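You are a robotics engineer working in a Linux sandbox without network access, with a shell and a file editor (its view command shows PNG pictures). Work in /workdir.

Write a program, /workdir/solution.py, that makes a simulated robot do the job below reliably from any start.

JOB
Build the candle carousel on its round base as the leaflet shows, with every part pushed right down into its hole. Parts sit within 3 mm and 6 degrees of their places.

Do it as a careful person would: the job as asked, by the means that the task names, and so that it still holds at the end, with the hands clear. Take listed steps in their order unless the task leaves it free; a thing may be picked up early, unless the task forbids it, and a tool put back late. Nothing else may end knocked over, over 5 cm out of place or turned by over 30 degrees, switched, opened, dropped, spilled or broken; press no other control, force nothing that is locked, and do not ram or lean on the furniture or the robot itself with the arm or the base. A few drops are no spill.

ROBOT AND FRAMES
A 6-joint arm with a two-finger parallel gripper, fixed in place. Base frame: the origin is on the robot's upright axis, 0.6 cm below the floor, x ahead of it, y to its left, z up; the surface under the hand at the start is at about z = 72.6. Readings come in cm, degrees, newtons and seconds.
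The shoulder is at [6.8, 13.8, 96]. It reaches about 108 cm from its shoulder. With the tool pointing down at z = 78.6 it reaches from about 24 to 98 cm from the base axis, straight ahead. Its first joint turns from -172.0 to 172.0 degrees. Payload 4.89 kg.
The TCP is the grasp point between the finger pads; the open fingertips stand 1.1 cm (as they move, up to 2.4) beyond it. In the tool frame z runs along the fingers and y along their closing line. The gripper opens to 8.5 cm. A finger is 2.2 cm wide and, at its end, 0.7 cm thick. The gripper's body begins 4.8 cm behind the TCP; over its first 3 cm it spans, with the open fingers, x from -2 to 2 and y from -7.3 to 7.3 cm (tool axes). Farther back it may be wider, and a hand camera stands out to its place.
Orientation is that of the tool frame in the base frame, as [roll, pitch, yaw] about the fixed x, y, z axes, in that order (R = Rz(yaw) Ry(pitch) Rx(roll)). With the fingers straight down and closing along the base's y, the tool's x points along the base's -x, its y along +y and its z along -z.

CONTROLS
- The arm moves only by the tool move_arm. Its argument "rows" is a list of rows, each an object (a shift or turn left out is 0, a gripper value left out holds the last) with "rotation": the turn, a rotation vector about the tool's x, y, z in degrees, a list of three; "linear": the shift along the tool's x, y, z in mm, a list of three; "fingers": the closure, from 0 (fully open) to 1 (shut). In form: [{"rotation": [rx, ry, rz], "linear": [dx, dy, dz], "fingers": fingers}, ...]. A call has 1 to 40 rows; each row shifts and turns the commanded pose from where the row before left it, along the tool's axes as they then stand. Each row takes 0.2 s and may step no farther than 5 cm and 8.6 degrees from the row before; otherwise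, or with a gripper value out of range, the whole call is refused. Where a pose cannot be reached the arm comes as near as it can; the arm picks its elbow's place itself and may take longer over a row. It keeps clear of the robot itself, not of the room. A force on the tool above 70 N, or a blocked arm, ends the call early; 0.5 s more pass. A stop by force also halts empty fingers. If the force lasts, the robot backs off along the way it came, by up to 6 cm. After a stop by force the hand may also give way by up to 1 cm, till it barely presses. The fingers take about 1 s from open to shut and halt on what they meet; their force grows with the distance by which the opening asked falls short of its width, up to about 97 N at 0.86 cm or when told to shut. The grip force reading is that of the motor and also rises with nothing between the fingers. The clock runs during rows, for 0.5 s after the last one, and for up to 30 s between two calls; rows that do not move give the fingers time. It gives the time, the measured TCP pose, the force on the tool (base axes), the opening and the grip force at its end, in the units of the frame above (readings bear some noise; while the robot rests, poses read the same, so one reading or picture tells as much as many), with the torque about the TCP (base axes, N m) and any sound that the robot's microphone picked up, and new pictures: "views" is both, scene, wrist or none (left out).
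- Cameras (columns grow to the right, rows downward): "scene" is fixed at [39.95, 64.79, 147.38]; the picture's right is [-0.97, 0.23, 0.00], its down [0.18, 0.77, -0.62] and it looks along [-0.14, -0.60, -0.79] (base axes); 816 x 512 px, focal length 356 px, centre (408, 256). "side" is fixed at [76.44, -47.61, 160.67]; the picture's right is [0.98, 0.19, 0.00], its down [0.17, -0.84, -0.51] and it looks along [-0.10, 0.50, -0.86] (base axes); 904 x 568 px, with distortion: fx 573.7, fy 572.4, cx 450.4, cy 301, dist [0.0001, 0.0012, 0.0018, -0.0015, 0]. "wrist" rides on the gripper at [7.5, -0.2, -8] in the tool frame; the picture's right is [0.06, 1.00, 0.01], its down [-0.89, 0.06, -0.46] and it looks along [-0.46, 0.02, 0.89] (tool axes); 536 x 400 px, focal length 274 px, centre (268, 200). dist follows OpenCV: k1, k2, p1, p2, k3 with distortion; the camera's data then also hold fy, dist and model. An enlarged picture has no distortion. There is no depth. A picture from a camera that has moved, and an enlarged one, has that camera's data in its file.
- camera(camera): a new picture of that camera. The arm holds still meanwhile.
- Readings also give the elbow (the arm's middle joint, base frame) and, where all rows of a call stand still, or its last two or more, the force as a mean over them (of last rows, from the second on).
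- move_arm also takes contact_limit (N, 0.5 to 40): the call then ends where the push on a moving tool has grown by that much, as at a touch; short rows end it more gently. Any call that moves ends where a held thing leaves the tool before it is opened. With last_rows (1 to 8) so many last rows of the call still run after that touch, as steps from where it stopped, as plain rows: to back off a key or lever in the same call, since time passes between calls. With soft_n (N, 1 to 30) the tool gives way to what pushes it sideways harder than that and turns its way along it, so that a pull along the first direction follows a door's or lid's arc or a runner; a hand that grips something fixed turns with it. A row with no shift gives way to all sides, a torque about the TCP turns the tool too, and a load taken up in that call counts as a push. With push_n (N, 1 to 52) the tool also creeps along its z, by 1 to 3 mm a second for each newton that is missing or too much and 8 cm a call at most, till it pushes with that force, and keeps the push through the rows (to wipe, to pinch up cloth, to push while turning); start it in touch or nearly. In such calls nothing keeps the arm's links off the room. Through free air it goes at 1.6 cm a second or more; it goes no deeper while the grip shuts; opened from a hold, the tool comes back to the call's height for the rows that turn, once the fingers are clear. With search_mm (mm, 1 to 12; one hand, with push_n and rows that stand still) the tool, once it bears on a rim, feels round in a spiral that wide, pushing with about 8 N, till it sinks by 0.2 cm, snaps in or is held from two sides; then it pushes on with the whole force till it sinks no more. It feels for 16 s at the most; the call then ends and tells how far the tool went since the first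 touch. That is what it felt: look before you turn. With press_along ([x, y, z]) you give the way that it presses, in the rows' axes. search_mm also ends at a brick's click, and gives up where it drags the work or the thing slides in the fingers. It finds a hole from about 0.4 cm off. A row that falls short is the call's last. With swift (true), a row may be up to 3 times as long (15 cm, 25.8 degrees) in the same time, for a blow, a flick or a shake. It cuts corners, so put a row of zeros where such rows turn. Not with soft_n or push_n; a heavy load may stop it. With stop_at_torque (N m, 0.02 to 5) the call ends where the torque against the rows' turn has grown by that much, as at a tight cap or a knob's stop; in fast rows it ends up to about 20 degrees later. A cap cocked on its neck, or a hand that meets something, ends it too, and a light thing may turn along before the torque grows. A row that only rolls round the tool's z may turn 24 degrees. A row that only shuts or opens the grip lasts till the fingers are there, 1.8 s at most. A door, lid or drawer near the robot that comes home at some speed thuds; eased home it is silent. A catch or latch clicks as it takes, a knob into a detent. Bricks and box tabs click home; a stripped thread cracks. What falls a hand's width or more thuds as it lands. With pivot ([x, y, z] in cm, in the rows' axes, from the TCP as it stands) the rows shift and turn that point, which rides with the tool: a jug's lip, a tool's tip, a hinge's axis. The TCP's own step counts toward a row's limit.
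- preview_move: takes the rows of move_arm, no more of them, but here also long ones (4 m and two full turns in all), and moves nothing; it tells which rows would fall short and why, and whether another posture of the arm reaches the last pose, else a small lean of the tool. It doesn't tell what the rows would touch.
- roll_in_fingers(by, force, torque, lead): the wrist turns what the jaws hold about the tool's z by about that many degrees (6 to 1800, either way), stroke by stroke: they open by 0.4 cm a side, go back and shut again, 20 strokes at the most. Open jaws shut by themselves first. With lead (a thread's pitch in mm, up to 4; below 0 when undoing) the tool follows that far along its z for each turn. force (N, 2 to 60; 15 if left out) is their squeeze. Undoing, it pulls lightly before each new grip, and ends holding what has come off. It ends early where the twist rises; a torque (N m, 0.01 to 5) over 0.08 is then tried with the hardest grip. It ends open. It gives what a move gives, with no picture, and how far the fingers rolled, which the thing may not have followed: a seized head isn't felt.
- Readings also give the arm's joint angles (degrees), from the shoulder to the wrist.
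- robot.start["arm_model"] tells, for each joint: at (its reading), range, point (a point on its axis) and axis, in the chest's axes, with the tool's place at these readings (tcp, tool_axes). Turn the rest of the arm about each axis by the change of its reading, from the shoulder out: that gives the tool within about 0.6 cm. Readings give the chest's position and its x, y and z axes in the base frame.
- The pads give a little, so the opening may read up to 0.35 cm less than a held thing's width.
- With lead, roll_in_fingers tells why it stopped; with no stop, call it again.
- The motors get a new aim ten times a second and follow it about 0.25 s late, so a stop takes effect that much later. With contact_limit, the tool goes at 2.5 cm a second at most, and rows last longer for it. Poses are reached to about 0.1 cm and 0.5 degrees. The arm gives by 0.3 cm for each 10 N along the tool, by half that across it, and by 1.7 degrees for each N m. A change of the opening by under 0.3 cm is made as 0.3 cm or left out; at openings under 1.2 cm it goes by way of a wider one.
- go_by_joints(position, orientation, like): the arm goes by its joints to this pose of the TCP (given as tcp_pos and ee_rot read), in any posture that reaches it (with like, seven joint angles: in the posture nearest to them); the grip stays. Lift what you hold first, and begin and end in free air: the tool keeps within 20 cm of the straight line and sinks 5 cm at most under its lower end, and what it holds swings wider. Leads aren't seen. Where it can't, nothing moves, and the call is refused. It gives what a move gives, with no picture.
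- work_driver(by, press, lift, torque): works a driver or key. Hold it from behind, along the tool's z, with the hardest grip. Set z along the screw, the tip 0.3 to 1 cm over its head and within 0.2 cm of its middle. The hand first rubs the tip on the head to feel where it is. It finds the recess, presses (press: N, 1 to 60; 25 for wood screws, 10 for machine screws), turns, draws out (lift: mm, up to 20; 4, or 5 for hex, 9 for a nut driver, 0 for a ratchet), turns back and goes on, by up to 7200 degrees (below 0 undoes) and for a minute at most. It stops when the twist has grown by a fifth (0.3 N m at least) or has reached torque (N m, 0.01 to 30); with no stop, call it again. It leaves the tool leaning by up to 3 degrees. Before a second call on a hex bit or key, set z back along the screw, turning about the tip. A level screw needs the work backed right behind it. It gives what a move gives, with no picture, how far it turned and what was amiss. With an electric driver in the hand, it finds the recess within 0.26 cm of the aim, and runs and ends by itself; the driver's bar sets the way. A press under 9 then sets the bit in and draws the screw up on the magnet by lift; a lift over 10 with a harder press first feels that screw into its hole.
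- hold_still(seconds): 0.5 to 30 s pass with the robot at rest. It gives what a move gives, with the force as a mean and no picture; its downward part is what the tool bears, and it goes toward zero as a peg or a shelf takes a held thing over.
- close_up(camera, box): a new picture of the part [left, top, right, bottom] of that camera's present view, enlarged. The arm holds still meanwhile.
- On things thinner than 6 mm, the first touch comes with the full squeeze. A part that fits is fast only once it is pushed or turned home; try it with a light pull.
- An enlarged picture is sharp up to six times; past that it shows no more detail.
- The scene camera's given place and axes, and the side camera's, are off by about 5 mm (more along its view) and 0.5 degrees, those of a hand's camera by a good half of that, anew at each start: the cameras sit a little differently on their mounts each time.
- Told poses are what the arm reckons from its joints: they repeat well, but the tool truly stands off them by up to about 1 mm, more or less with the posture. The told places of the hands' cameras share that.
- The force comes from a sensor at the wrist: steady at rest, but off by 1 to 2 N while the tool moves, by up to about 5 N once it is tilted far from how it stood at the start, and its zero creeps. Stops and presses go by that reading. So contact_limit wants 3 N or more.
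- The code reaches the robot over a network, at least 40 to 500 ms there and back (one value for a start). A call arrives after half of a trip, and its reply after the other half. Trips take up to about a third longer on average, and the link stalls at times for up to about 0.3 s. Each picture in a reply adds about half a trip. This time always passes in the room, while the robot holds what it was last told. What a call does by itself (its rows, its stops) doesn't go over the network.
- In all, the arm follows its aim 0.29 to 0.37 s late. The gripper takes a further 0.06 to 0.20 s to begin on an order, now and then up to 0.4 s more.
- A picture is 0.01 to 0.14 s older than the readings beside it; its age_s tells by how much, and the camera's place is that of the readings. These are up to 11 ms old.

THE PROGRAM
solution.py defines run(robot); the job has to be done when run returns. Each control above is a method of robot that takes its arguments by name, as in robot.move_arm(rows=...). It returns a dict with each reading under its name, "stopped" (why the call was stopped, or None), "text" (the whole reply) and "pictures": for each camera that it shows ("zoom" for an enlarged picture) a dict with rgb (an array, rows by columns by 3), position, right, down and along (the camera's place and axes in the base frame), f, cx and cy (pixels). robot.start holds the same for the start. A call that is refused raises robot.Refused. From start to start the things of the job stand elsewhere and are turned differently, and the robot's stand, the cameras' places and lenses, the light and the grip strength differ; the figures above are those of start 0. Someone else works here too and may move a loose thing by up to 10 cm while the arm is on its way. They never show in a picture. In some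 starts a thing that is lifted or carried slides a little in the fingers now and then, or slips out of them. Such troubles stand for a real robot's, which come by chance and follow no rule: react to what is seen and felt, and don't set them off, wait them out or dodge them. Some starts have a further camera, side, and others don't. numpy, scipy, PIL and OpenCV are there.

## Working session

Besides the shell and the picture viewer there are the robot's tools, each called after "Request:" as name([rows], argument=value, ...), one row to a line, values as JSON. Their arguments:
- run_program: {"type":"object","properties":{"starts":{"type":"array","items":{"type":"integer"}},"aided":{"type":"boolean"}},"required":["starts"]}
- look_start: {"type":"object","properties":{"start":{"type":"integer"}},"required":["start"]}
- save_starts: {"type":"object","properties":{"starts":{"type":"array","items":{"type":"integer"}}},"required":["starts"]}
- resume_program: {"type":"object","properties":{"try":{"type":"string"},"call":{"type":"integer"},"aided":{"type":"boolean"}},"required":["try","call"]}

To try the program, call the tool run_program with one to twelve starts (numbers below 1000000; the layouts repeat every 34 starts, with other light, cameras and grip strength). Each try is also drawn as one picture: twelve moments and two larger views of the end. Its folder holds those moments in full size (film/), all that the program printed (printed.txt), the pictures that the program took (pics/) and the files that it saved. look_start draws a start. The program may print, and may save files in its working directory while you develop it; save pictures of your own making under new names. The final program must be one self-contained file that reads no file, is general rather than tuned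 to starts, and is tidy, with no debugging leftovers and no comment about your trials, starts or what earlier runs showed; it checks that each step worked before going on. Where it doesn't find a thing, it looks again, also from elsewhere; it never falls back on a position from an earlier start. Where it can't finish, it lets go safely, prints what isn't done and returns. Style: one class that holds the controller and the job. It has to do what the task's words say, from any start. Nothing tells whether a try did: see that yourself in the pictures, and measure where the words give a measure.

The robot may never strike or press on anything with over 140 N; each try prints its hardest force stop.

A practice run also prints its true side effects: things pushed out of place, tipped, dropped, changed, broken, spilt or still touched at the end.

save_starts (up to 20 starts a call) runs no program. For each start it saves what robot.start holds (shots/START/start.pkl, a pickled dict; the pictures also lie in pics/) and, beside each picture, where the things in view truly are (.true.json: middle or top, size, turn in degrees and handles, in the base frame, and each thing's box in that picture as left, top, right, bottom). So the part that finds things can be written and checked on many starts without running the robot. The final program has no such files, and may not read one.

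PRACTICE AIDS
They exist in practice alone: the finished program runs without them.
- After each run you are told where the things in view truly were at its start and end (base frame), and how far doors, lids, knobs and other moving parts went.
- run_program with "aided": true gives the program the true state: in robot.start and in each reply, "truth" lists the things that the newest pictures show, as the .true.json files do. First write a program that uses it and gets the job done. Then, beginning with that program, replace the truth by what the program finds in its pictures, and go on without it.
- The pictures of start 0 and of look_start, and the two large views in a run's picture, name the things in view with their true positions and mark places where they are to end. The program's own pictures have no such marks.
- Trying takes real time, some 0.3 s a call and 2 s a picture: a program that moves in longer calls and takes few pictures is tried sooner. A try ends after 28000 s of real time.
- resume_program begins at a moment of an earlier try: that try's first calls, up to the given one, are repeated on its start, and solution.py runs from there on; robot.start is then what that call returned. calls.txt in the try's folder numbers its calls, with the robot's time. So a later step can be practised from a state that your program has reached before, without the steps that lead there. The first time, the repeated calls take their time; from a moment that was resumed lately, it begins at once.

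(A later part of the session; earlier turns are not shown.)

```bash
cd /workdir && cat src/n_job.py | head -520
```

```text
    def missing(self, kind):
        return ORDER[kind] - sum(part.kind == kind for part in self.parts)

    def convincing(self, result):
        """Whether a fit to one picture shows that the thing is there. Less will do when it has been seen again and again."""
        return result.support > 0.33 - 0.04 * min(self.failures, 3)

    def search(self, views, centre=None):
        """Finds the parts that aren't accounted for, all over the table or near a place."""
        x, y, z = spots = np.mgrid[-27:44:0.6, -41:64:0.6, -0.6:24:0.6].reshape(3, -1)
        likely = (x < 32) & (y < 45) & ((z < 11) | (np.hypot(x, y) < 11))
        spots = put(self.tray.pose, spots.T[likely | (x > 1) & (z < 4) & (self.searching_widely() or centre is not None)])
        behind = put(inv(self.leaflet.pose @ LEAFLET_LEAN), spots)
        spots = spots[(behind[:, 0] < 0) | (abs(behind[:, 1]) > 22)]
        if centre is not None:
            spots = spots[np.linalg.norm(spots - centre, axis=1) < 16]
        kinds, known = ("turntable", "candle", "cross", "tree", "hub", "vane"), len(self.parts)
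        for upright, kind in [*product((True, False), kinds), (True, "pillar"), (False, "pillar")]:
            self.parts += find_parts(kind, self.missing(kind), upright, views, self.others(), spots)
            if upright and self.missing(kind):
                self.search_holes(kind, views)
        for part in self.parts[known:]:
            match_holes(part, views, self.others(part))
            fit(part, showing(views, part), self.others(part), 0.3)

    def search_holes(self, kind, views):
        """Looks for parts by their edges alone, in the holes that take them, where their colour may not stand out."""
        holder = self.holder(kind)
        places = list(holder.pose @ seats_of(kind, self.scale)) if holder else []
        if kind == "pillar":
            places += list(self.tray.pose @ shift((RACK_HOLES - SEATS[kind].depth * Z) * self.scale))
        for part in (thing_at(kind, at, self.scale) for at in places):
            if (self.missing(kind) and fit(part, showing(views, part), self.others(), 0.7).support > 0.36
                    and not overlaps(part, self.others())):
                self.parts.append(part)

    def survey(self):
        views = self.calibrate(self.find_tray() + self.look_round())
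        self.palette = palette_of(views, self.tray)
        for view in views:
            view.colours = colours_in(view, self.palette)
        self.leaflet, self.base = find_leaflet(views, self.tray), thing_at("base", self.tray.pose, self.scale)
        self.set_tray(self.tray.pose, "tray")
        self.fixed[2:] = self.leaflet, self.base
        self.search(views)

    def glance(self, *things, margin=1.0):
        """An enlarged picture of the things from where the hand stands."""
        points = np.vstack([put(thing.pose, thing.shape.skin) for thing in things])
        return self.picture((points[:, None] + ring(margin, 4)).reshape(-1, 3))

    def measure_grip(self, view):
        """Finds how the held part sits in the fingers, and tells how far it has slid.

        One picture tells little of the distance along the line of sight, so the part is taken to sit as before unless
        another pose fits clearly better.
        """
        part, closing = self.held, self.tool[:3, 1]
        pads = put(self.tool, (fingertip(self.gap) - 0.7) * Z)
        across, down = unit(np.cross(closing, pads - view.eye[:3, 3])), closing[2] * closing - Z
        axes = np.stack([across, closing, np.cross(across, closing)], 1)

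        def tried(start, slack, doubt):
            trial = thing_at(part.kind, start, self.scale)
            trial.support = fit(trial, [view], self.others(), 0.4, slack, axes, centre=pads).support
            trial.moved = apart(part.shape, trial.pose, part.pose)
            trial.merit = trial.support + 0.3 * in_colour(trial, view) - 0.03 * trial.moved - doubt
            return trial

        doubt = 0.08 if part.kind == "candle" else 0.01
        trials = [tried(part.pose, (0.03, 0.05, 0, 0.3, 0.3, 0.3), 0), tried(part.pose, (0.5, 0.1, 0, 2, 8, 2), doubt)]
        has_slid = abs((put(trials[1].pose @ inv(part.pose), pads) - pads) @ across) > 0.15
        trials += [tried(shift(sag * down) @ about(pads, turn(closing, tip)) @ part.pose, (0.5, 0.1, 0.3, 2, 8, 2),
                         1.3 * doubt if has_slid else 0.11)
                   for sag, tip in [*product((0, 0.6, 1.2, 1.8, -0.6), (0, -12, 12, -28, 28)),
                                    *product((-1.8, -1.2, 2.4, 3), [0])]]
        best = max(trials, key=lambda trial: trial.merit)
        LOG("grip", view, [best], slid=best is not trials[0] and best is not trials[1], support=np.array([trials[0].support, best.support]), move=axes.T @ (put(best.pose @ inv(part.pose), pads) - pads), turn=np.degrees(axes.T @ rotvec(best.pose @ inv(part.pose))))
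        if best.support < 0.25:
            self.check_hold()
            raise RuntimeError(f"the {part.kind} isn't seen in the fingers")
        part.pose, part.grip = best.pose, inv(self.tool) @ best.pose
        return best.moved

    # ------------------------------------------------------------ handling parts

    def holder(self, kind):
        """The thing that takes parts of that kind, if it is in its place."""
        return next((thing for thing in [self.base] + self.seated() if thing.kind == SEATS[kind].holder), None)

    def seated(self, kind=None):
        return [part for part in self.parts if part.seat is not None and kind in (None, part.kind)]

    def free_seats(self, kind):
        """Every pose that a further part of that kind may take. The cramped seats by the leaflet come first."""
        seats = seats_of(kind, self.scale)
        for part in self.seated(kind):
            seats = seats[np.linalg.norm(seats[:, :3, 3] - part.seat[:3, 3], axis=1) > 0.5]
        seats = (seats[:, None] @ symmetries(kind)).reshape(-1, 4, 4)
        poses = self.holder(kind).pose @ seats
        toward = (inv(self.tray.pose) @ poses)[:, 0, 3]
        return Record(poses=poses, seats=seats, costs=0.3 * (toward.max() - toward), rise=SEATS[kind].depth + 2)

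    def free_places(self, part):
        """Where a part may be laid down, with the cost of taking it from there to its seat."""
        places, onward = resting_places(part.kind, self.others(part), self.tray), 3.0
        if part.kind != "vane":
            onward = [way.cost for way in handlings(part.kind, self.scale, self.others(part), places.poses,
                                                    self.free_seats(part.kind), np.zeros, 20.0)]
        places.costs = places.costs + onward + 1
        return places

    def choose(self, parts, goals, bound=np.inf):
        """The best way to take one of the parts to one of the goals, if there is any that costs under the bound."""
        best = None
        for part in sorted(parts, key=lambda part: -part.pose[2, 2]):
            way, = handlings(part.kind, self.scale, self.others(part), part.pose[None], goals, self.whims, bound)
            if way.grip:
                best, bound = Record(**vars(way), part=part, goals=goals), way.cost
        return best

    def whims(self, count):
        """Random costs that grow with the failures in a row, so that a choice that failed isn't repeated."""
        return self.chance.random(count) * min(self.failures, 4)

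    def settle(self, tool, within):
        """Brings the tool gently to a pose close by."""
        for _ in range(3):
            if np.linalg.norm((self.tool[:3, 3] - tool[:3, 3]) * [1, 1, 0.3]) < within:
                break
            if self.slide(tool, 0.5, contact_limit=6):
                raise RuntimeError("the hand met something")

    def grasp(self, plan):
        """Goes to a part, looks at it once more and closes the fingers on it."""
        part, grip, width = plan.part, inv(plan.tool) @ plan.part.pose, plan.grip.width
        self.fingers(width + PLAY)
        if not self.travel(plan.tool @ shift(-BACK_OFF * Z)):
            raise RuntimeError(f"there is no clear way to the {part.kind}")
        seen, view = thing_at(part.kind, part.pose, self.scale), self.glance(part, margin=1.5)
        result = fit(seen, [view], self.others(part), 0.4, (0.3, 0.3, 0, 0, 0, 2))
        LOG("before", view, [seen], support=result.support, move=seen.pose[:3, 3] - part.pose[:3, 3], tilt=angle(plan.tool[:3, 2], -Z), cost=plan.cost, skew=plan.grip.skew, grip=grip[:3, 3], axis=grip[:3, 2])
        if not self.convincing(result) or apart(part.shape, part.pose, seen.pose) > 0.5:
            raise RuntimeError(f"the {part.kind} isn't where it was")
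        part.pose, tool = seen.pose, seen.pose @ inv(grip)
        met = self.slide(tool @ shift(-1.5 * Z), 0.5, contact_limit=5) or self.slide(tool, 0.3, contact_limit=5)
        if not met or np.linalg.norm(self.tool[:3, 3] - tool[:3, 3]) < 0.25:
            gently = [{**STILL, "fingers": closure(width + share * PLAY)} for share in (0.6, 0.2, -0.25)]
            # The cross is held in its inner corners by the edges of the pads, where a hard squeeze would force it out.
            lightly = part.kind == "cross" and not plan.grip.skew
            self.send(gently + [STILL if lightly else {"fingers": 1.0}] + [STILL] * 5)
            LOG("shut", error=(inv(tool) @ self.tool)[:3, 3], gap=self.gap - width, force=self.force, squeeze=_S.last["grip_force"])
            if (0.12 if part.kind == "vane" else width - (0.17 if lightly else 0.35)) < self.gap < width + 0.3:
                self.held, self.weight = part, self.force
                part.grip, part.width, part.pinch = inv(self.tool) @ part.pose, self.gap, self.gap
                return
            self.fingers(max(self.gap, width) + PLAY)
        self.slide(tool @ shift(-BACK_OFF * Z), 0.6)
        raise RuntimeError(f"the fingers didn't get the {part.kind}")

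    def release(self, part):
        self.held = None
        self.fingers(part.width + PLAY)
        self.slide(self.tool @ shift(-BACK_OFF * Z), 0.6)

    def take(self, plan):
        """Picks a part up, and tells whether it sits squarely in the fingers."""
        part = plan.part
        part.pose = plan.tool @ shift(-plan.aside * Y) @ inv(plan.grip.tool)
        self.grasp(plan)
        squared = 0 < plan.grip.skew < 50 and abs(self.gap - 0.79 * self.scale) < 0.12
        part.grip = inv(plan.grip.square) if squared else shift(plan.aside * Y) @ part.grip
        ways = np.vstack([Z, ring(0.5, 8, 0, 1), ring(1, 8, 0, 1)])
        room = [clearance(self.others(self.tray, self.base), shift(np.outer([1, 2, 3], way)) @ self.tool, self.gap, self.load(), 0.1)
                for way in ways]
        for lift in (3, 2):
            if self.slide(shift(lift * ways[np.round(np.sum(room, 1), 1).argmax()]) @ self.tool, 0.4):
                raise RuntimeError(f"the {part.kind} didn't come up")
            if self.measure_grip(self.glance(part)) < 1.0:
                break
        return squared or not plan.grip.skew

    def carry(self, goals):
        """Brings the held part over the best of the goals, and tells which that is, if it gets to any."""
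        part = self.held
        tools, loose = goals.poses @ inv(part.grip), [other for other in self.others(*self.fixed) if other.seat is None]
        costs = (goals.costs + access(self.others(), shift(0.15 * Z) @ tools, part.width, goals.rise)
                 + 20 * (distance_to(loose, put(goals.poses, part.shape.skin), 1.0).min(1) < 0.1)
                 + np.abs(joints_for(tools) - joints_for(self.tool)).max(1) / 300 + self.whims(len(tools)))
        for index in np.argsort(costs)[:6]:
            if np.isfinite(costs[index]) and self.travel(shift(goals.rise * Z) @ tools[index]):
                return index
        return None

    def sight(self, part, holder):
        """A picture of a part at or over its seat, and what takes the part as that picture shows it."""
        near = put(holder.pose, holder.shape.points)
        near = near[(np.linalg.norm((near - part.pose[:3, 3])[:, :2], axis=1) < 8) & (near[:, 2] < part.pose[2, 3] + 3)]
        view = self.picture(np.vstack([near, put(part.pose, part.shape.skin)]))
        seen = thing_at(holder.kind, holder.pose, self.scale)
        others = self.others(holder, part) + [part]
        twist = 10 * (part.kind in ("tree", "vane"))
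        slack = (0.2, 0.2, 0.1, 0, 0, 0.3) if holder is self.base else (0.2, 0.2, 0.05, 0.5, 0.5, twist)
        result = fit(seen, [view], others, 0.4, slack)
        LOG("holder", view, [seen, part], support=result.support, samples=result.samples, move=seen.pose[:3, 3] - holder.pose[:3, 3], turn=np.degrees(rotvec(seen.pose @ inv(holder.pose))))
        if not self.convincing(result):
            if result.samples > 120:
                raise RuntimeError(f"the {holder.kind} isn't where it was")
            seen.pose = holder.pose
        if holder is not self.base:
            self.move_with(holder, seen.pose @ inv(holder.pose))
        return view, seen

    def move_with(self, holder, motion):
        """Notes that a part has moved, and with it all that it carries."""
        holder.pose = motion @ holder.pose
        for part in self.seated():
            if SEATS[part.kind].holder == holder.kind:
                self.move_with(part, motion)

    def aim(self, seat):
        """From pictures taken just over the seat, the tool poses at which the held part enters and is home."""
        part, holder, depth = self.held, self.holder(self.held.kind), SEATS[self.held.kind].depth * self.scale
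        aside = {"cross": -3.0 * X, "hub": 3.5 * Y}.get(part.kind, 0 * Y)
        self.settle(shift((depth + 0.8) * Z) @ holder.pose @ seat @ inv(part.grip) @ shift(aside), 0.3)
        view, seen = self.sight(part, holder)
        self.measure_grip(view)
        home = seen.pose @ seat
        entry = shift(depth * Z) @ home
        if part.kind == "cross":
            entry[:2, 3] = put(self.sight(part, self.holder("hub"))[1].pose, SHAFT_TOP * self.scale * Z)[:2]
        tools = np.stack([entry, home]) @ inv(part.grip)
        if clearance(self.others(), tools, self.gap).min() < -0.2:
            raise RuntimeError(f"the hand has no room as the {part.kind} now sits in it")
        self.settle(shift(0.6 * Z) @ tools[0], 1.0)
        return tools

    def enter(self, seat):
        """Lowers the held part gently till it is in its hole, and gives the tool pose at which it will be home."""
        kind, fitting = self.held.kind, SEATS[self.held.kind]
        for spread in (0.12, 0.24):
            entry, home = self.aim(seat)
            ray = self.held.pose[:3, 3] - (self.tool @ self.lens)[:3, 3]
            nudges = [0 * Z, *ring(spread, 6, np.degrees(np.arctan2(ray[1], ray[0])))[[3, 0, 2, 5, 4, 1]]]
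            for count, nudge in enumerate(nudges):
                self.settle(shift(nudge + 0.3 * Z) @ entry, 0.06)
                self.weigh()
                inside = shift(nudge - (min(fitting.depth, 1.7) + 0.1) * Z) @ entry
< truncated lines 250-256 >
...ray[2], -0.4, 0.4) * [1, 1, 0])
                self.slide(shift((max(sunk, 0) + 0.5) * Z) @ self.tool, 0.3)
        raise RuntimeError(f"the {kind} doesn't find its hole")

    def fits_tightly(self, entry, inside):
        """Whether the held part has stopped in a tight hole, where it yields to a push and resists a pull, or on the rim."""
        fitting, touch = SEATS[self.held.kind], self.tool[2, 3]
        if self.held.kind in ("cross", "vane"):
            return False
        self.slide(inside, 0.1, contact_limit=fitting.push)
        LOG("down", off=self.tool[:3, 3] - entry[:3, 3], force=self.force - self.weight, firm=True)
        if entry[2, 3] - self.tool[2, 3] > (0.35 if self.tool[2, 3] < touch - 0.17 else fitting.entered):
            return True
        pushed = self.tool
        self.slide(shift((0.3 + 0.03 * max(self.force[2] - self.weight[2], 0)) * Z) @ pushed, 0.15)
        self.send([STILL] * 4)
        LOG("NOTE", pull=self.force - self.weight)
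        if self.force[2] > self.weight[2] - 1.2:
            return False
        self.slide(pushed, 0.15)
        return True

    def thread(self, cross, home):
        """Runs the held cross down the shaft as far as the light grip takes it, and lets go."""
        cross.pinch = 0.0
        try:
            self.fingers(cross.width - 0.65)
            for rise in (4.5, 2, 0):
                if self.tool[2, 3] > home[2, 3] + rise - 0.3:
                    met = self.slide(shift(rise * Z) @ home, 0.4, contact_limit=24)
                    LOG("push", off=self.tool[:3, 3] - home[:3, 3], force=self.force - self.weight, gap=self.gap, squeeze=_S.last["grip_force"])
                    if self.measure_grip(self.glance(cross)) > 0.6 or met:
                        break
            self.ease(cross)
        finally:
            self.release(cross)

    def press(self, part, home, shares):
        """Pushes a part till the tool is home, with growing shares of the part's usual push."""
        for share in shares:
            for _ in range(6):
                height, push = self.tool[2, 3], min(SEATS[part.kind].push * share, 52)
                self.send([STILL] * 5, push_n=push, press_along=(-self.tool[2, :3]).tolist())
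                LOG("push", off=self.tool[:3, 3] - home[:3, 3], force=self.force - self.weight)
                if self.tool[2, 3] > height - 0.05 or self.tool[2, 3] < home[2, 3] - 0.2:
                    break
            if self.tool[2, 3] < home[2, 3] + 0.12:
                break
        self.ease(part)

    def push_on_top(self, part, seat, shares):
        """Pushes a part that stands in its hole down and straight, with the fingertips on top of it."""
        place, gap = top_of(part.kind, self.scale)
        if part.kind == "hub" and self.seated("vane"):
            place = place + top_of("vane", self.scale)[0] * Z
        top = pose((swing(part.pose[:3, 2], Z) @ part.pose)[:3, :3], put(part.pose, place))
        tools = top @ pushes(0 * Z, gap, (0,) if part.kind in ("cross", "hub") else (0, 12, 25))
        askew = 90 - abs(angle(tools[:, None, :3, 0], (top @ symmetries(part.kind))[:, :3, 0]) - 90).max(1)
        costs = (access(self.others(), shift(0.6 * Z) @ tools, gap, BACK_OFF) + (angle(tools[:, :3, 2], -Z) + askew) / 10
                 + np.abs(joints_for(tools) - joints_for(self.tool)).max(1) / 100)
        touch = tools[costs.argmin()]
        home = shift(-part.proud * Z) @ touch
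        if part.kind == "cross":
            home = self.base.pose @ seat @ shift(place) @ inv(top) @ touch
        self.fingers(gap)
        LOG("NOTE", top=costs.min(), down=(touch - home)[2, 3])
        if np.isfinite(costs.min()) and self.travel(shift(BACK_OFF * Z) @ touch):
            self.settle(shift(2 * Z) @ touch, 0.08)
            self.weigh()
            self.slide(shift(-0.1 * Z) @ touch, 0.3, contact_limit=5)
            self.slide(shift(-0.1 * Z) @ home, 0.4, contact_limit=SEATS[part.kind].push)
            self.press(part, home, shares)
            self.slide(shift(BACK_OFF * Z) @ self.tool, 0.4)

    def ease(self, part):
        """Takes the push off a part. The turntable tips when a tree is pushed, and is let come level again."""
        level = self.tool[2, 3] + 0.22 * (part.kind == "tree")
        for _ in range(3):
            give = np.clip((self.force - self.weight) * [0.015, 0.015, 0.04], -0.3, 2)
            self.slide(shift(give + (level - self.tool[2, 3]) * Z) @ self.tool, 0.2)
            LOG("ease", off=self.tool[2, 3] - level, force=self.force - self.weight)
            if self.tool[2, 3] > level - 0.06:
                break

    def check_seat(self, part, seat):
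        """Makes sure that a part that has just been let go stays in its hole."""
        part.pose = at_rest(part.kind, self.holder(part.kind), seat)
        view, holder = self.sight(part, self.holder(part.kind))
        result = fit(part, [view], self.others(part), 0.4, (0.03, 0.03, 0.1, 2, 2, 2), centre=part.pose[:3, 3])
        off = inv(holder.pose @ seat) @ part.pose
        LOG("seated", view, [part], support=np.array([result.support]), off=off[:3, 3], turn=np.degrees(rotvec(off)))
        if not self.convincing(result) or angle(off[:3, 2], Z) > 12:
            raise RuntimeError(f"the {part.kind} isn't seen in its hole")
        part.seat, part.proud = seat, 0.0

    def insert(self):
        """Puts the held part in, and tells whether it could be done as the part is held."""
        part, goals = self.held, self.free_seats(self.held.kind)
        for _ in range(3):
            index = self.carry(goals)
            if index is None:
                return False
            if self.measure_grip(self.glance(part)) < 0.5:
                break
        seat = goals.seats[index]
        home = self.enter(seat)
        if part.kind == "cross":
            self.thread(part, home)
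            self.push_on_top(part, seat, FIRST_PUSHES)
        else:
            self.press(part, home, FIRST_PUSHES)
            self.release(part)
        self.check_seat(part, seat)
        if len(self.seated(part.kind)) == ORDER[part.kind]:
            self.inspect()
        return True

    def push_again(self, part):
        """Pushes a part that stands proud harder, or straightens the hub that the pushes on single vanes have cocked."""
        part.pushes += 1
        self.push_on_top(part, part.seat, HARDER_PUSHES if part.proud > FLUSH else FIRST_PUSHES[:1])
        self.inspect()

    def lay_down(self, places):
        """Lays the held part on one of the places, and finds it there again."""
        part, index = self.held, self.carry(places)
        if index is None:
            raise RuntimeError(f"there is no way to lay the {part.kind} down")
        self.slide(shift(-0.15 * Z) @ places.poses[index] @ inv(part.grip), 0.25, contact_limit=3)
        self.release(part)
        self.find_again(part)

    def drag(self, parts):
        """Draws a part that the fingers can't get round toward open space, under a light push of the shut fingertips."""
        part = parts[self.failures % len(parts)]
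        things, middle, skin = self.others(part), put(part.pose, part.shape.middle), put(part.pose, part.shape.skin)
        column = middle + np.arange(part.shape.radius, -0.1, -0.1)[:, None] * Z
        touches = pushes(column[(distance_to([part], column, 1.0) < 0.7).argmax()] - 0.4 * Z, 0, (0, 25, 50))
        reach = access(things, touches, 0, 3.0)
        touches, reach = touches[np.argsort(reach)[:24]], np.sort(reach)[:24]
        ways, shares = ring(3.0, 16), np.array([0, 0.3, 0.6, 1])[:, None, None]
        room = distance_to(things, skin + 0.3 * Z + (shares * ways)[:, :, None], 3.0)
        outward = np.maximum(-20 - put(inv(self.tray.pose), skin + ways[:, None])[..., 0].min(1), 0)
        squeeze = np.minimum(clearance(things, shift(shares * ways)[:, :, None] @ touches, 0).min(0) - 0.2, 0)
        costs = reach / 10 - 20 * squeeze + ((outward - room.mean((0, 2)) - 5 * room.min(2).mean(0) + self.whims(16) / 10)[:, None])
        way, touch = np.unravel_index(costs.argmin(), costs.shape)
        self.fingers(0.1)
        if not (np.isfinite(costs.min()) and self.travel(shift(3 * Z) @ touches[touch])):
            raise RuntimeError(f"no {part.kind} can be taken")
        self.slide(shift(-1.0 * Z) @ touches[touch], 0.25, contact_limit=3)
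        LOG("drag", way=self.tray.pose[:3, :3].T @ ways[way], cost=costs.min(), off=self.tool[:3, 3] - touches[touch][:3, 3], force=self.force)
        self.slide(shift(ways[way]) @ self.tool, 0.2, push_n=5, press_along=(-self.tool[2, :3]).tolist())
        LOG("drag", off=self.tool[:3, 3] - touches[touch][:3, 3], force=self.force)
        self.slide(shift(BACK_OFF * Z) @ self.tool, 0.6)
        self.find_again(part)

    def find_again(self, part):
        spot = np.r_[put(part.pose, part.shape.middle)[:2], self.tray.pose[2, 3]]
        views = [self.look(spot, 13, self.side(azimuth, 28), 30) for azimuth in (90, 180, 270, 0)]
        self.forget(part)
        self.search(views, spot)
        LOG("laid", views[-1], self.parts[-1:], parts=len(self.parts), moved=apart(part.shape, part.pose, self.parts[-1].pose))

    def add(self, kind):
        """Puts one more part of the kind in, or else lays one where it is easier to take."""
        loose = [part for part in self.parts if part.kind == kind and part.seat is None]
        if not loose:
            raise RuntimeError(f"a {kind} is missing")
        for radius in (10, 18, np.inf):
            # What lies on or by the base goes first, as the growing carousel will shut it in.
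            near = [part for part in loose if np.linalg.norm(
                put(inv(self.base.pose) @ part.pose, part.shape.skin)[:, :2], axis=1).min() < radius * self.scale]
            plan = near and self.plan(near)
            if plan:
                break
        direct = plan and plan.goals.seats is not None
        if not plan:
            self.drag(loose)
        elif not (self.take(plan) and (direct or plan.grip.skew) and self.insert()):
            self.lay_down(self.free_places(plan.part) if direct else plan.goals)

    def plan(self, parts):
        """The best way to take one of the parts to a seat, at once or by way of a free place."""
        best = self.choose(parts, self.free_seats(parts[0].kind))
        for part in parts:
            if not best or best.cost > 6:
                best = self.choose([part], self.free_places(part), best.cost if best else np.inf) or best
        return best

    # ------------------------------------------------------------ checking the work

    def look_at_carousel(self):
        height = max([put(part.pose, part.shape.skin)[:, 2].max() - self.tray.pose[2, 3] for part in self.seated()] + [4])
        return [self.look(put(self.base.pose, height / 2 * Z), 14, self.side(azimuth, 52), 36, subjects=self.seated())
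                for azimuth in (95, 155, 205, 265)]

    def inspect(self):
        """Checks what is built so far. If a part seems to have come out, a wider look round has to confirm it."""
        built = self.seated()
        self.review(self.look_at_carousel(), built)
        self.unsure = len(self.seated()) < len(built)

    def find_base(self, views):
        """Notes where the base now stands, as it lies loose on the tray."""
        views, others = showing(views, self.base)[-8:], self.others(self.base)

        def tried(start, reach):
            trial = thing_at("base", start, self.scale)
            trial.support = fit(trial, views, others, reach, (3, 3, 0, 0, 0, 20)).support
            return trial

        trials = [tried(self.base.pose, 0.5)]
        if trials[0].support < 0.45:
            evidence = evidence_for({"brown"}, views, [self.tray], self.tray)
            starts = self.base.pose @ shift(np.mgrid[-12:12.5:0.5, -12:12.5:0.5, :1].reshape(3, -1).T)
            inner, outer = (evidence("brown", put(starts, ring(radius, 36, 0, BASE_TOP) * self.scale)) for radius in (10.3, 12))
            trials += [tried(start @ turn(Z, yaw), 1.5) for start in (self.base.pose, starts[(inner - outer).sum(1).argmax()])
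                       for yaw in range(-40, 50, 10)]
        best = max(trials, key=lambda trial: trial.support)
        LOG("review", kind="base", support=best.support, first=trials[0].support, moved=apart(best.shape, best.pose, self.base.pose))
        if best.support > 0.33 and apart(best.shape, best.pose, self.base.pose) > 0.15:
            self.move_with(self.base, best.pose @ inv(self.base.pose))

    def review(self, views, parts):
        """Checks the parts against the views, and searches for those that are no longer where they were."""
        self.find_base(views)
        faint = []
        for part in sorted(parts, key=lambda part: list(ORDER).index(part.kind)):
            holder = part.seat is not None and self.holder(part.kind)
            trials = [thing_at(part.kind, at, self.scale) for at in (part.pose, at_rest(part.kind, holder, part.seat) if holder else part.pose)]
            fits = [(fit(trial, showing(views, part), self.others(part), reach), trial) for trial, reach in zip(trials, (0.9, 0.5))]
            result, seen = max(fits, key=lambda pair: pair[0].support)
            LOG("review", kind=part.kind, support=result.support, samples=result.samples, moved=apart(part.shape, part.pose, seen.pose))
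            if result.support > 0.33:
                part.pose = seen.pose
            elif result.samples > 60:
                self.forget(part)
                if result.support > 0.22:
                    faint.append(part)
        self.search(views)
        for part in faint:
            if self.missing(part.kind):
                self.parts.append(part)
        for kind in ORDER:
            self.sort_out(kind, views)
        LOG("sorted", views[-1], self.seated(), proud=" ".join("%s%.2f" % (p.kind[:2], p.proud) for p in self.seated()), parts=len(self.parts))

    def sort_out(self, kind, views):
        """Notes which parts of a kind are in their holes, and by how much they stand proud."""
        holder, fitting, inside = self.holder(kind), SEATS[kind], []
        place = seats_of(kind, self.scale)[0, :3, 3]
        for part in (part for part in self.parts if part.kind == kind):
            part.seat = None
            if holder:
                own = inv(holder.pose) @ part.pose
                part.proud = own[2, 3] - place[2]
                if (abs(np.hypot(*own[:2, 3]) - np.hypot(*place[:2])) < 0.45 and angle(own[:3, 2], Z) < 13
                        and -0.5 < part.proud < fitting.depth * self.scale - 0.2):
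                    inside.append(part)
        if holder and kind in ("tree", "vane"):
            if inside:
                x, y, _ = np.array([put(inv(holder.pose) @ part.pose, part.shape.middle) for part in inside]).T
                twist = np.angle(np.sum((x + 1j * y) ** ORDER[kind]), deg=True) / ORDER[kind]
                holder.pose = holder.pose @ turn(Z, twist)
            else:
```

```bash
cd /workdir && sed -n 248,258p src/n_job.py; echo ......; sed -n 520,600p src/n_job.py
```

```text
                self.weigh()
                inside = shift(nudge - (min(fitting.depth, 1.7) + 0.1) * Z) @ entry
                self.slide(inside, 0.2, contact_limit=4)
                LOG("down", nudge=nudge, off=self.tool[:3, 3] - entry[:3, 3], force=self.force - self.weight)
                sunk = entry[2, 3] - self.tool[2, 3]
                if sunk > fitting.entered or sunk > 0.08 and self.fits_tightly(entry, inside):
                    return home
                if count == 0:
                    nudges.insert(1, np.clip(sunk * ray / ray[2], -0.4, 0.4) * [1, 1, 0])
                self.slide(shift((max(sunk, 0) + 0.5) * Z) @ self.tool, 0.3)
        raise RuntimeError(f"the {kind} doesn't find its hole")
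......
            else:
                match_holes(holder, views, self.others(holder))
        for part in inside:
            free = self.free_seats(kind)
            nearest = apart(part.shape, free.poses, part.pose).argmin()
            if np.linalg.norm((free.poses[nearest] - part.pose)[:2, 3]) < 0.5:
                part.seat = free.seats[nearest]

    # ------------------------------------------------------------ the job

    def due(self):
        """The kinds of part that aren't all in, in the leaflet's order."""
        return [kind for kind, count in ORDER.items() if len(self.seated(kind)) < count]

    def step(self):
        """Does what is due next, and tells whether there was anything left to do."""
        amiss = [part for part in self.seated() if part.pushes < 3 and (
            part.proud > FLUSH or part.kind == "hub" and not self.due() and angle(part.pose[:3, 2], Z) > 1.6)]
        if self.palette is None:
            self.survey()
            self.unsure = len(self.parts) < sum(ORDER.values())
        elif self.held:
            self.slide(shift((SEATS[self.held.kind].depth + 1) * Z) @ self.tool, 0.4, contact_limit=8)
            if self.failures % 2 == 0 or not self.insert():
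                self.lay_down(self.free_places(self.held))
        elif self.unsure:
            self.review(self.look_round() + self.look_at_carousel(), self.parts)
            self.unsure = False
        elif amiss:
            self.push_again(amiss[0])
        elif self.due():
            self.add(self.due()[0])
        else:
            return False
        return True

    def build(self):
        most, idle = 0, 0
        while idle < PATIENCE:
            MARK(self, (self.due() + [None])[0])
            try:
                if not self.step():
                    break
            except (RuntimeError, self.robot.Refused) as trouble:
                print(trouble)
                LOG("TROUBLE", what=str(trouble))
                self.failures, self.unsure = self.failures + 1, True
            idle += 1
            if len(self.seated()) > most:
                most, idle, self.failures = len(self.seated()), 0, 0
        self.finish()

    def finish(self):
        """Leaves the hand empty and clear, and tells what isn't done."""
        try:
            if self.held:
                self.carry(resting_places(self.held.kind, self.others(), self.tray))
                self.slide(shift(-20 * Z) @ self.tool, 0.4, contact_limit=4)
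                self.release(self.held)
            if self.tray:
                self.look(self.on_tray(12 * Z), 16, self.side(180, 25), 48)
        except (RuntimeError, self.robot.Refused) as trouble:
            print(trouble)
        undone = [f"{ORDER[kind] - len(self.seated(kind))} x {kind} not put in" for kind in self.due()]
        undone += [f"a {part.kind} stands {10 * part.proud:.0f} mm proud" for part in self.seated() if part.proud > 0.3]
        print("Not done: " + ", ".join(undone) if undone else "The carousel is built.")
```

```bash
cd /workdir && cat src/m_controller.py; cat dev_run.py
```

```text
# ---------------------------------------------------------------- the controller and the job

STILL = {"linear": [0, 0, 0]}
SURFACE, FLUSH, PATIENCE = 73.0, 0.2, 14
FIRST_PUSHES, HARDER_PUSHES = (1, 1.6, 2.4), (1.6, 2.4, 3.2)
ON_TABLE = (3, 3, 3, 0, 0, 6)


class CarouselBuilder:
    """Builds the carousel. A step that doesn't work out raises RuntimeError; the builder then looks round afresh."""

    def __init__(self, robot):
        self.robot = robot
        self.fixed, self.parts = [], []
        self.tray = self.base = self.leaflet = self.held = self.palette = None
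        self.mount, self.scale, self.weight = np.eye(4), 1.0, np.zeros(3)
        self.failures, self.unsure, self.chance = 0, False, np.random.default_rng(0)
        self.note(robot.start)
        self.camera = view_of(robot.camera(camera="wrist")["pictures"]["wrist"])
        self.lens = inv(self.tool) @ self.camera.eye

    # ------------------------------------------------------------ moving

    def note(self, reply):
        """Takes the readings from a reply, and tells why the call was stopped, if it was."""
        self.tool = pose(Rotation.from_euler("xyz", reply["ee_rot"], degrees=True).as_matrix(), reply["tcp_pos"])
        self.gap, self.force = reply["finger_gap"], np.array(reply.get("mean force", reply["ft_force"]), float)
        if self.held:
            self.held.pose = self.tool @ self.held.grip
        return reply.get("stopped")

    def send(self, rows, **options):
        for first in range(0, len(rows), 40):
            stopped = self.note(self.robot.move_arm(rows=rows[first:first + 40], **options))
            if self.held and (self.gap < self.held.pinch - 0.1 or "left the tool" in str(stopped)):
                self.check_hold()
            if stopped:
                return stopped
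        return None

    def check_hold(self):
        """Shuts the fingers, in case they have lost the part."""
        self.note(self.robot.move_arm(rows=[{"fingers": 1.0}] + [STILL] * 4))
        self.held.pinch = self.gap
        if self.gap < 0.1:
            part, self.held = self.held, None
            self.forget(part)
            raise RuntimeError(f"the {part.kind} slipped out of the fingers")

    def forget(self, part):
        self.parts = [other for other in self.parts if other is not part]

    def slide(self, tool, step=1.5, **options):
        """Goes straight to a tool pose."""
        return self.send(rows_along(self.tool, straight_line(self.tool, tool, step)), **options)

    def fingers(self, gap):
        self.send([{"fingers": closure(gap)}])

    def weigh(self):
        """Notes the force that is read with nothing in touch."""
        self.send([STILL] * 2)
        self.weight = self.force

    def others(self, *left_out):
        return [thing for thing in self.fixed + self.parts if all(thing is not one for one in (*left_out, self.held))]

    def load(self):
        return put(self.held.grip, self.held.shape.skin) if self.held else None

    def reachable(self, poses):
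        """Whether the robot itself finds the way through these tool poses within its reach."""
        poses = poses[np.unique(np.linspace(0, len(poses) - 1, 38).round().astype(int))]
        return "short" not in self.robot.preview_move(rows=rows_along(self.tool, poses))["text"]

    def travel(self, tool):
        """Goes to a tool pose by a clear way, and tells whether there was one."""
        step = 3.0 if self.held else 4.5
        for _, stops in zip(range(3), routes(self.others(), self.tool, tool, self.gap, self.load())):
            legs = [joint_line(a, b, step, 7.5) for a, b in zip(stops, stops[1:])]
            if not self.reachable(np.concatenate(legs)):
                continue
            starts = [self.tool] + [leg[-1] for leg in legs]
            stopped = self.send([row for start, leg in zip(starts, legs) for row in rows_along(start, leg) + [STILL] * 2])
            if stopped or np.linalg.norm(self.tool[:3, 3] - tool[:3, 3]) > 1.0:
                raise RuntimeError(f"the arm didn't arrive ({stopped})")
            return True
        return False

    # ------------------------------------------------------------ looking

    def picture(self, points=None):
        """A picture of the hand camera, enlarged so that it just holds the points."""
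        if points is None:
            shot = self.robot.camera(camera="wrist")["pictures"]["wrist"]
        else:
            self.camera.eye, size = self.tool @ self.lens @ self.mount, self.camera.size
            pixels = np.clip(project(self.camera, points)[0], 0, size)
            extent = size * np.clip(1.1 * (np.ptp(pixels, axis=0) / size).max() + 0.04, 0.2, 1)
            corner = np.clip((pixels.min(0) + pixels.max(0) - extent) / 2, 0, size - extent)
            shot = self.robot.close_up(camera="wrist", box=np.r_[corner, corner + extent].tolist())["pictures"]["zoom"]
        view = view_of(shot, self.mount, self.tool, self.gap)
        if self.palette is not None:
            view.colours = colours_in(view, self.palette)
        return view

    def look(self, target, radius, side, distance, heading=None, subjects=()):
        """A picture of what lies round the target, from as near to that side and distance as the arm gets."""
        sides = put(swing(Z, side), unit(np.vstack([Z, ring(0.2, 6, 0, 1), ring(0.45, 8, 0, 1), ring(0.8, 8, 20, 1)])))
        sides = sides[sides[:, 2] > 0.15]
        marks = np.vstack([put(thing.pose, thing.shape.skin[:30]) for thing in subjects] + [target + 3 * Z]) + 0.2 * Z
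        hidden = np.array([1 - in_sight(self.others(*subjects), marks, target + way * distance).mean() for way in sides])
        which, far, roll = np.array(list(product(range(len(sides)), (0.85, 1, 1.25, 1.6), range(0, 360, 24)))).T
        ways, ray = sides[which.astype(int)], unit(self.lens[:3, :3] @ [0, -0.25, 1])
        tools = shift(target + ways * distance * far[:, None]) @ swing(ray, -ways) @ turn(ray, roll) @ shift(-self.lens[:3, 3])
        joints = joints_for(tools)
        cost = (angle(ways, side) / 12 + 4 * np.abs(np.log(far)) + 6 * hidden[which.astype(int)]
                + np.abs(joints - joints_for(self.tool)).max(1) / 100 + angle(tools[:, :3, 2], -Z) / 60)
        if heading is not None:
            cost += angle(tools[:, :3, 0], heading) / 20
        order = np.flatnonzero(joint_room(joints) > 3)
        order = order[np.argsort(cost[order])][:500]
        for tool in tools[order][clearance(self.others(), tools[order], self.gap, self.load(), 2.5) > 2.4][:30:3]:
            if self.travel(tool):
                return self.picture(target + ring(radius, 4) @ (self.tool @ self.lens)[:3, :3].T)
        return self.picture()

    def on_tray(self, point):
        return put(self.tray.pose, np.asarray(point, float) * self.scale)

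    def side(self, azimuth, lean):
        """The direction that leans by so many degrees from the upright, toward that azimuth of the tray."""
        return (self.tray.pose @ turn(Z, azimuth) @ turn(Y, lean))[:3, 2]

    def set_tray(self, at, kind="kit"):
        """Notes where the tray is. The kit is the tray together with the base."""
        self.tray = thing_at(kind, at, self.scale)
        self.fixed[:2] = self.tray, thing_at("room", at, self.scale)

    def find_tray(self):
        """Finds the tray from the fixed cameras and from high above it, and gives the pictures of it."""
        views = [view_of(shot) for name, shot in self.robot.start["pictures"].items() if name != "wrist"]
        self.slide(shift(max(SURFACE + 40 - self.tool[2, 3], 0) * Z) @ self.tool, 4.0)
        self.fingers(3.0)
        home = self.tool
        for aside in (0, -15, 15, -30):
            self.slide(about(SHOULDER, turn(Z, aside)) @ home, 4.0)
            views.append(self.picture())
            score, at = match_tray(views, SURFACE)
            if score < 0.2:
                continue
            self.set_tray(at)
            self.fixed[2:] = [thing_at("unseen", at)] + [thing_at("leaflet", at @ shift([19, y, 0]), 1.1) for y in (-12, 12)]
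            close = [self.look(self.on_tray([-3, y, 0]), 26, self.side(180, 12), 46) for y in (-8, 8)]
            for along, self.scale in product((0, -2.5, 2.5), (0.96, 1.02, 0.92)):
                self.set_tray(at @ shift(along * Y))
                fit(self.tray, close, [], 3.5, ON_TABLE)
                if fit(self.tray, close, [], 1.5, ON_TABLE, calibrate=True).support > 0.45:
                    self.set_tray(self.tray.pose)
                    return close
        raise RuntimeError("the tray isn't to be found")

    def searching_widely(self):
        return self.failures > 0 and len(self.parts) < sum(ORDER.values())

    def look_round(self):
        """Pictures that show every spot on and round the tray from several sides."""
        stations = [(-12, -24, 200), (-10, -26, 300), (12, -24, 220), (14, -22, 110), (-12, -16, 60), (-14, 0, 330),
                    (-12, 2, 170), (14, -2, 240), (14, 4, 100), (14, 28, 290), (14, 28, 170), (10, 28, 60),
                    (-12, 28, 330), (-12, 26, 110), (-10, 30, 230)]
        if self.searching_widely():
            stations += [(12, 48, 270), (14, 50, 330), (28, 48, 240), (28, 40, 170), (30, 30, 120), (-4, 40, 280),
                         (28, -32, 180), (28, -32, 250)]
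        return ([self.look(self.on_tray([8, -27, 7]), 15, self.side(azimuth, 40), 36) for azimuth in (235, 275, 315)]
                + [self.look(self.on_tray([x, y, 0]), 18, self.side(azimuth + 35 * self.failures, 27), 40)
                   for x, y, azimuth in stations])

    def calibrate(self, views):
        """Fits the hand camera's mount, and the tray's place and size, to the views and to some of the bare base."""
        views = views + [self.look(self.on_tray(BASE_TOP * Z), 10.5, self.side(azimuth, 25), 34, self.side(heading, 90))
                         for azimuth, heading in [(90, 70), (180, 180), (270, 270), (0, 340)]]
        for reach in (1.5, 1.5, 0.8, 0.8, 0.4, 0.2):
            result = fit(self.tray, views, [], reach, ON_TABLE, calibrate=True)
            self.mount, self.scale = self.mount @ result.mount, self.scale * result.growth
            self.set_tray(self.tray.pose)
            for view in views:
                view.eye = view.eye @ result.mount
        if result.support < 0.45:
            raise RuntimeError("the tray doesn't look as it should")
        return views


# ---- development harness
import pickle, time, os, traceback
DBG = 0
RESUME = DROP = EXP = None
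_S = Record(calls=0, n=0, truth=None, t0=time.time(), out=open('log.txt', 'w'), b=None, shots=[])
np.set_printoptions(suppress=True, linewidth=200, precision=2)
def _fmt(v):
    if isinstance(v, np.ndarray): return '[' + ' '.join('%.2f' % x for x in v.ravel()) + ']'
    return '%.2f' % v if isinstance(v, (float, np.floating)) else str(v)
def _th(t): return dict(kind=t.kind, pose=t.pose, scale=t.shape.scale, seat=t.seat)
def LOG(tag, view=None, things=(), **k):
    _S.n += 1
    print(f'{_S.n} c{_S.calls} {tag}', *[f'{a}={_fmt(v)}' for a, v in k.items()], file=_S.out, flush=True)
    if view is not None:
        pickle.dump(dict(tag=tag, shot=view.shot, things=[_th(t) for t in things], all=[_th(t) for t in _S.b.fixed + _S.b.parts], k=k), open(f'ev{_S.n}.pkl', 'wb'))
def SAY(b, tag, names=(), pts=None):
    if names: b.picture(pts)
    print(tag, f's{len(_S.shots)-1}', b.tool[:3, 3], 'F', b.force, 'gap', b.gap, *[f"{t['centre']} t{t['tilt']} {t['foot_top_z']}" for t in _S.last.get('truth') or [] if any(n in t['name'] for n in names) and np.linalg.norm(np.array(t['centre']) - b.tool[:3, 3]) < 12])
def MARK(b, kind):
    print(f'== {kind} {len(b.seated(kind))} call {_S.calls} parts {len(b.parts)} real {time.time()-_S.t0:.0f} cpu {time.process_time():.0f}', file=_S.out, flush=True)
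    pickle.dump(dict(fixed=[_th(t) for t in b.fixed], parts=[_th(t) for t in b.parts], mount=b.mount, scale=b.scale, palette=b.palette and vars(b.palette)), open(f'state{_S.calls}.pkl', 'wb'))
def run(robot):
    _S.rng, _S.dropped = np.random.default_rng(int(abs(np.sum(robot.start['tcp_pos'])) * 100) + int(sum(np.sum(p['rgb']) for p in robot.start['pictures'].values()))), []
    class R:
        def __getattr__(s, n):
            f = getattr(robot, n)
            if n in ('start', 'Refused'): return f
            def g(**k):
                _S.calls += 1
                b = _S.b
                if DROP and n == 'move_arm' and b.held and len(k) == 1 and len(k['rows']) > 14 and 'fingers' not in k['rows'][0] and _S.rng.random() < DROP.get(b.held.kind, 0) / (1 + 3 * _S.dropped.count(b.held.kind)):
                    cut = _S.rng.integers(2, len(k['rows'])); _S.dropped.append(b.held.kind)
                    r = _S.last = f(rows=k['rows'][:cut][:37] + [{'fingers': closure(b.gap + 1.0)}, STILL, {'fingers': 1.0}])
                    r['stopped'] = 'the held thing left the tool'
                    LOG('NOTE', drop=b.held.kind, at=put(inv(b.tray.pose), np.array(r['tcp_pos'])))
                    return r
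                r = f(**k); _S.last = r
                if n == 'preview_move':
                    if 'every row' not in r['text']: LOG('PREVIEW', text=r['text'][:200])
                else:
                    extra = {a: v for a, v in r.items() if 'sound' in a or 'hear' in a}
                    if r.get('stopped') and 'contact_limit' not in k or extra: LOG('NOTE', stopped=r.get('stopped'), **extra)
                return r
            return g
    class B(CarouselBuilder):
        def picture(s, points=None):
            v = super().picture(points); p = dict(list(_S.last['pictures'].values())[0]); v.shot = len(_S.shots); _S.shots.append(0)
            p['rgb'] = cv2.imencode('.png', np.asarray(p['rgb'], np.uint8))[1]
            pickle.dump(dict(pic=p, tool=s.tool, gap=s.gap, mount=s.mount, truth=_S.last.get('truth'), call=_S.calls), open(f'shot{v.shot}.pkl', 'wb'))
            return v
    b = _S.b = B(R())
    if RESUME:
        D = pickle.loads(RESUME)
        def mk(d):
            t = thing_at(d['kind'], d['pose'], d['scale']); t.seat = d['seat']; return t
        b.fixed, b.parts = [mk(d) for d in D['fixed']], [mk(d) for d in D['parts']]
        b.tray, b.mount, b.scale, b.palette = b.fixed[0], D['mount'], D['scale'], Record(**D['palette'])
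        if len(b.fixed) < 4: b.fixed.append(thing_at('base', b.tray.pose, b.scale))
        b.leaflet, b.base = b.fixed[2:]
    try:
        EXP(b) if EXP else b.build()
    except Exception:
        print(traceback.format_exc()[-600:]); print(traceback.format_exc(), file=_S.out, flush=True)
    MARK(b, None)
    if _S.last.get('truth'): print('TRUTH', ' '.join(f"{t['name'].split()[-1][:2]}{t['tilt']}" for t in _S.last['truth']), file=_S.out, flush=True)
```

```bash
cd /workdir && python3 lg.py 032_start374; cat runs/032_start374/printed.txt | tail -20; ls runs/032_start374 | grep -v -E '^(ev|shot|state)'
```

```text
# 032_start374
turn0 c1
turn0 c77 #1 t30 $0.7 d-1.25 p0.03/10 s0.87 #14 SORT n1 
tree0 c112 #15 t20 $1.8 d-0.69 p-0.04/7 s0.62
tree1 c134 #26 t20 $2.1 d-0.66 p-0.06/6 p-0.08/8 s0.62
tree2 c161 #39 t20 $2.3 d-0.65 p-0.03/7 p-0.04/8 s0.61 #56 SORT n4 
pill0 c197 #57 t20 $0.3 d-1.21 p-0.27/12 s0.61
pill1 c219 #68 t20 $0.3 d-1.16 p-0.16/12 p-0.26/15 s0.59
pill2 c244 #80 t20 $0.3 d-1.20 p-0.25/13 s0.54
pill3 c267 #91 t20 $0.3 d-1.23 p0.02/14 s0.57 #111 SORT n8 
cros0 c301 #112 t0 $1.2 d-0.32 p5.25/15 SLID#121[-0.39, 0.04, -0.33] p2.00/14 SLID#123[-0.61, 0.1, -0.5] 125 c329 NOTE top=0.85 down=3.25 126 c332 TROUBLE what=the hand met something
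cros0 c332 low:cross0.10 #148 SORT n9 cr5.79
cand0 c398 149 c399 NOTE top=0.80 down=5.79 p5.69/29 p5.68/37 p4.25/38 p2.78/39 p1.45/38 p0.22/40 p0.04/50 p0.04/52 #169 SORT n9 
cand0 c427 #170 t20 $0.3 d-1.41 p0.09/14 s0.79
cand1 c450 #181 t20 $0.3 d-1.36 p-0.03/14 p-0.03/17 s0.74
cand2 c473 #193 t20 $0.3 d-1.04 p-0.01/12 p-0.01/16 s0.79
cand3 c498 #205 t20 $0.3 d-1.51 p-0.02/16 s0.80 #230 SORT n13 
hub0 c533 #231 t1 $0.4 d-1.77 p-0.10/13 p-0.10/15 s0.72 #258 SORT n14 
vane0 c570 #259 t3 $2.2 d-1.26 p-0.05/5 p-0.13/6 p-0.15/6 s0.64
vane1 c594 #272 t4 $2.5 d-1.29 p-0.20/6 p-0.24/7 s0.67
vane2 c617 #284 t3 $2.5 d-1.25 p-0.06/6 p-0.10/7 s0.62
vane3 c640 #296 t30 $2.7 d-1.23 p-0.08/6 p-0.10/7 s0.63
vane4 c663 #308 t29 $5.1 d-0.07 d-0.20 d-1.29 p-0.69/2 s0.15 322 c698 TROUBLE what=the vane isn't seen in its hole
vane4 c698 low:vane0.12 #344 SORT n18  parts=19
vane4 c764 #345 t6 $9.8 skew25.00 SLID#347[0.03, 0.0, 0.32] d0.11 d0.11 353 c789 NOTE stopped=None heard=thud 354 c790 NOTE stopped=None heard=thud d-0.21 d-0.19 d-0.23 d-0.21 d-0.21 d-0.20 d-0.23 d-0.19 d-0.21 d-1.36 p-0.33/6 s0.72
vane5 c838 371 c838 TROUBLE what=a vane is missing
vane5 c838 #392 SORT n19  parts=19
vane5 c928 393 c928 TROUBLE what=a vane is missing
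vane5 c928 #414 SORT n19  parts=19
vane5 c1018 415 c1018 TROUBLE what=a vane is missing
vane5 c1018 #436 SORT n19  parts=19
vane5 c1108 437 c1108 TROUBLE what=a vane is missing
vane5 c1108 #458 SORT n19  parts=19
vane5 c1198 459 c1198 TROUBLE what=a vane is missing
vane5 c1198 #480 SORT n19  parts=19
vane5 c1288 481 c1288 TROUBLE what=a vane is missing
vane5 c1288 #502 SORT n19  parts=19
vane5 c1378 503 c1378 TROUBLE what=a vane is missing
vane5 c1378 #524 SORT n19  parts=19
None19 c1471 parts 19 real 3315 cpu 708
the hand met something
the vane isn't seen in its hole
a vane is missing
a vane is missing
a vane is missing
a vane is missing
a vane is missing
a vane is missing
a vane is missing
Not done: 1 x vane not put in
calls.txt
film
film.png
log.txt
pics
printed.txt
solution.py
```

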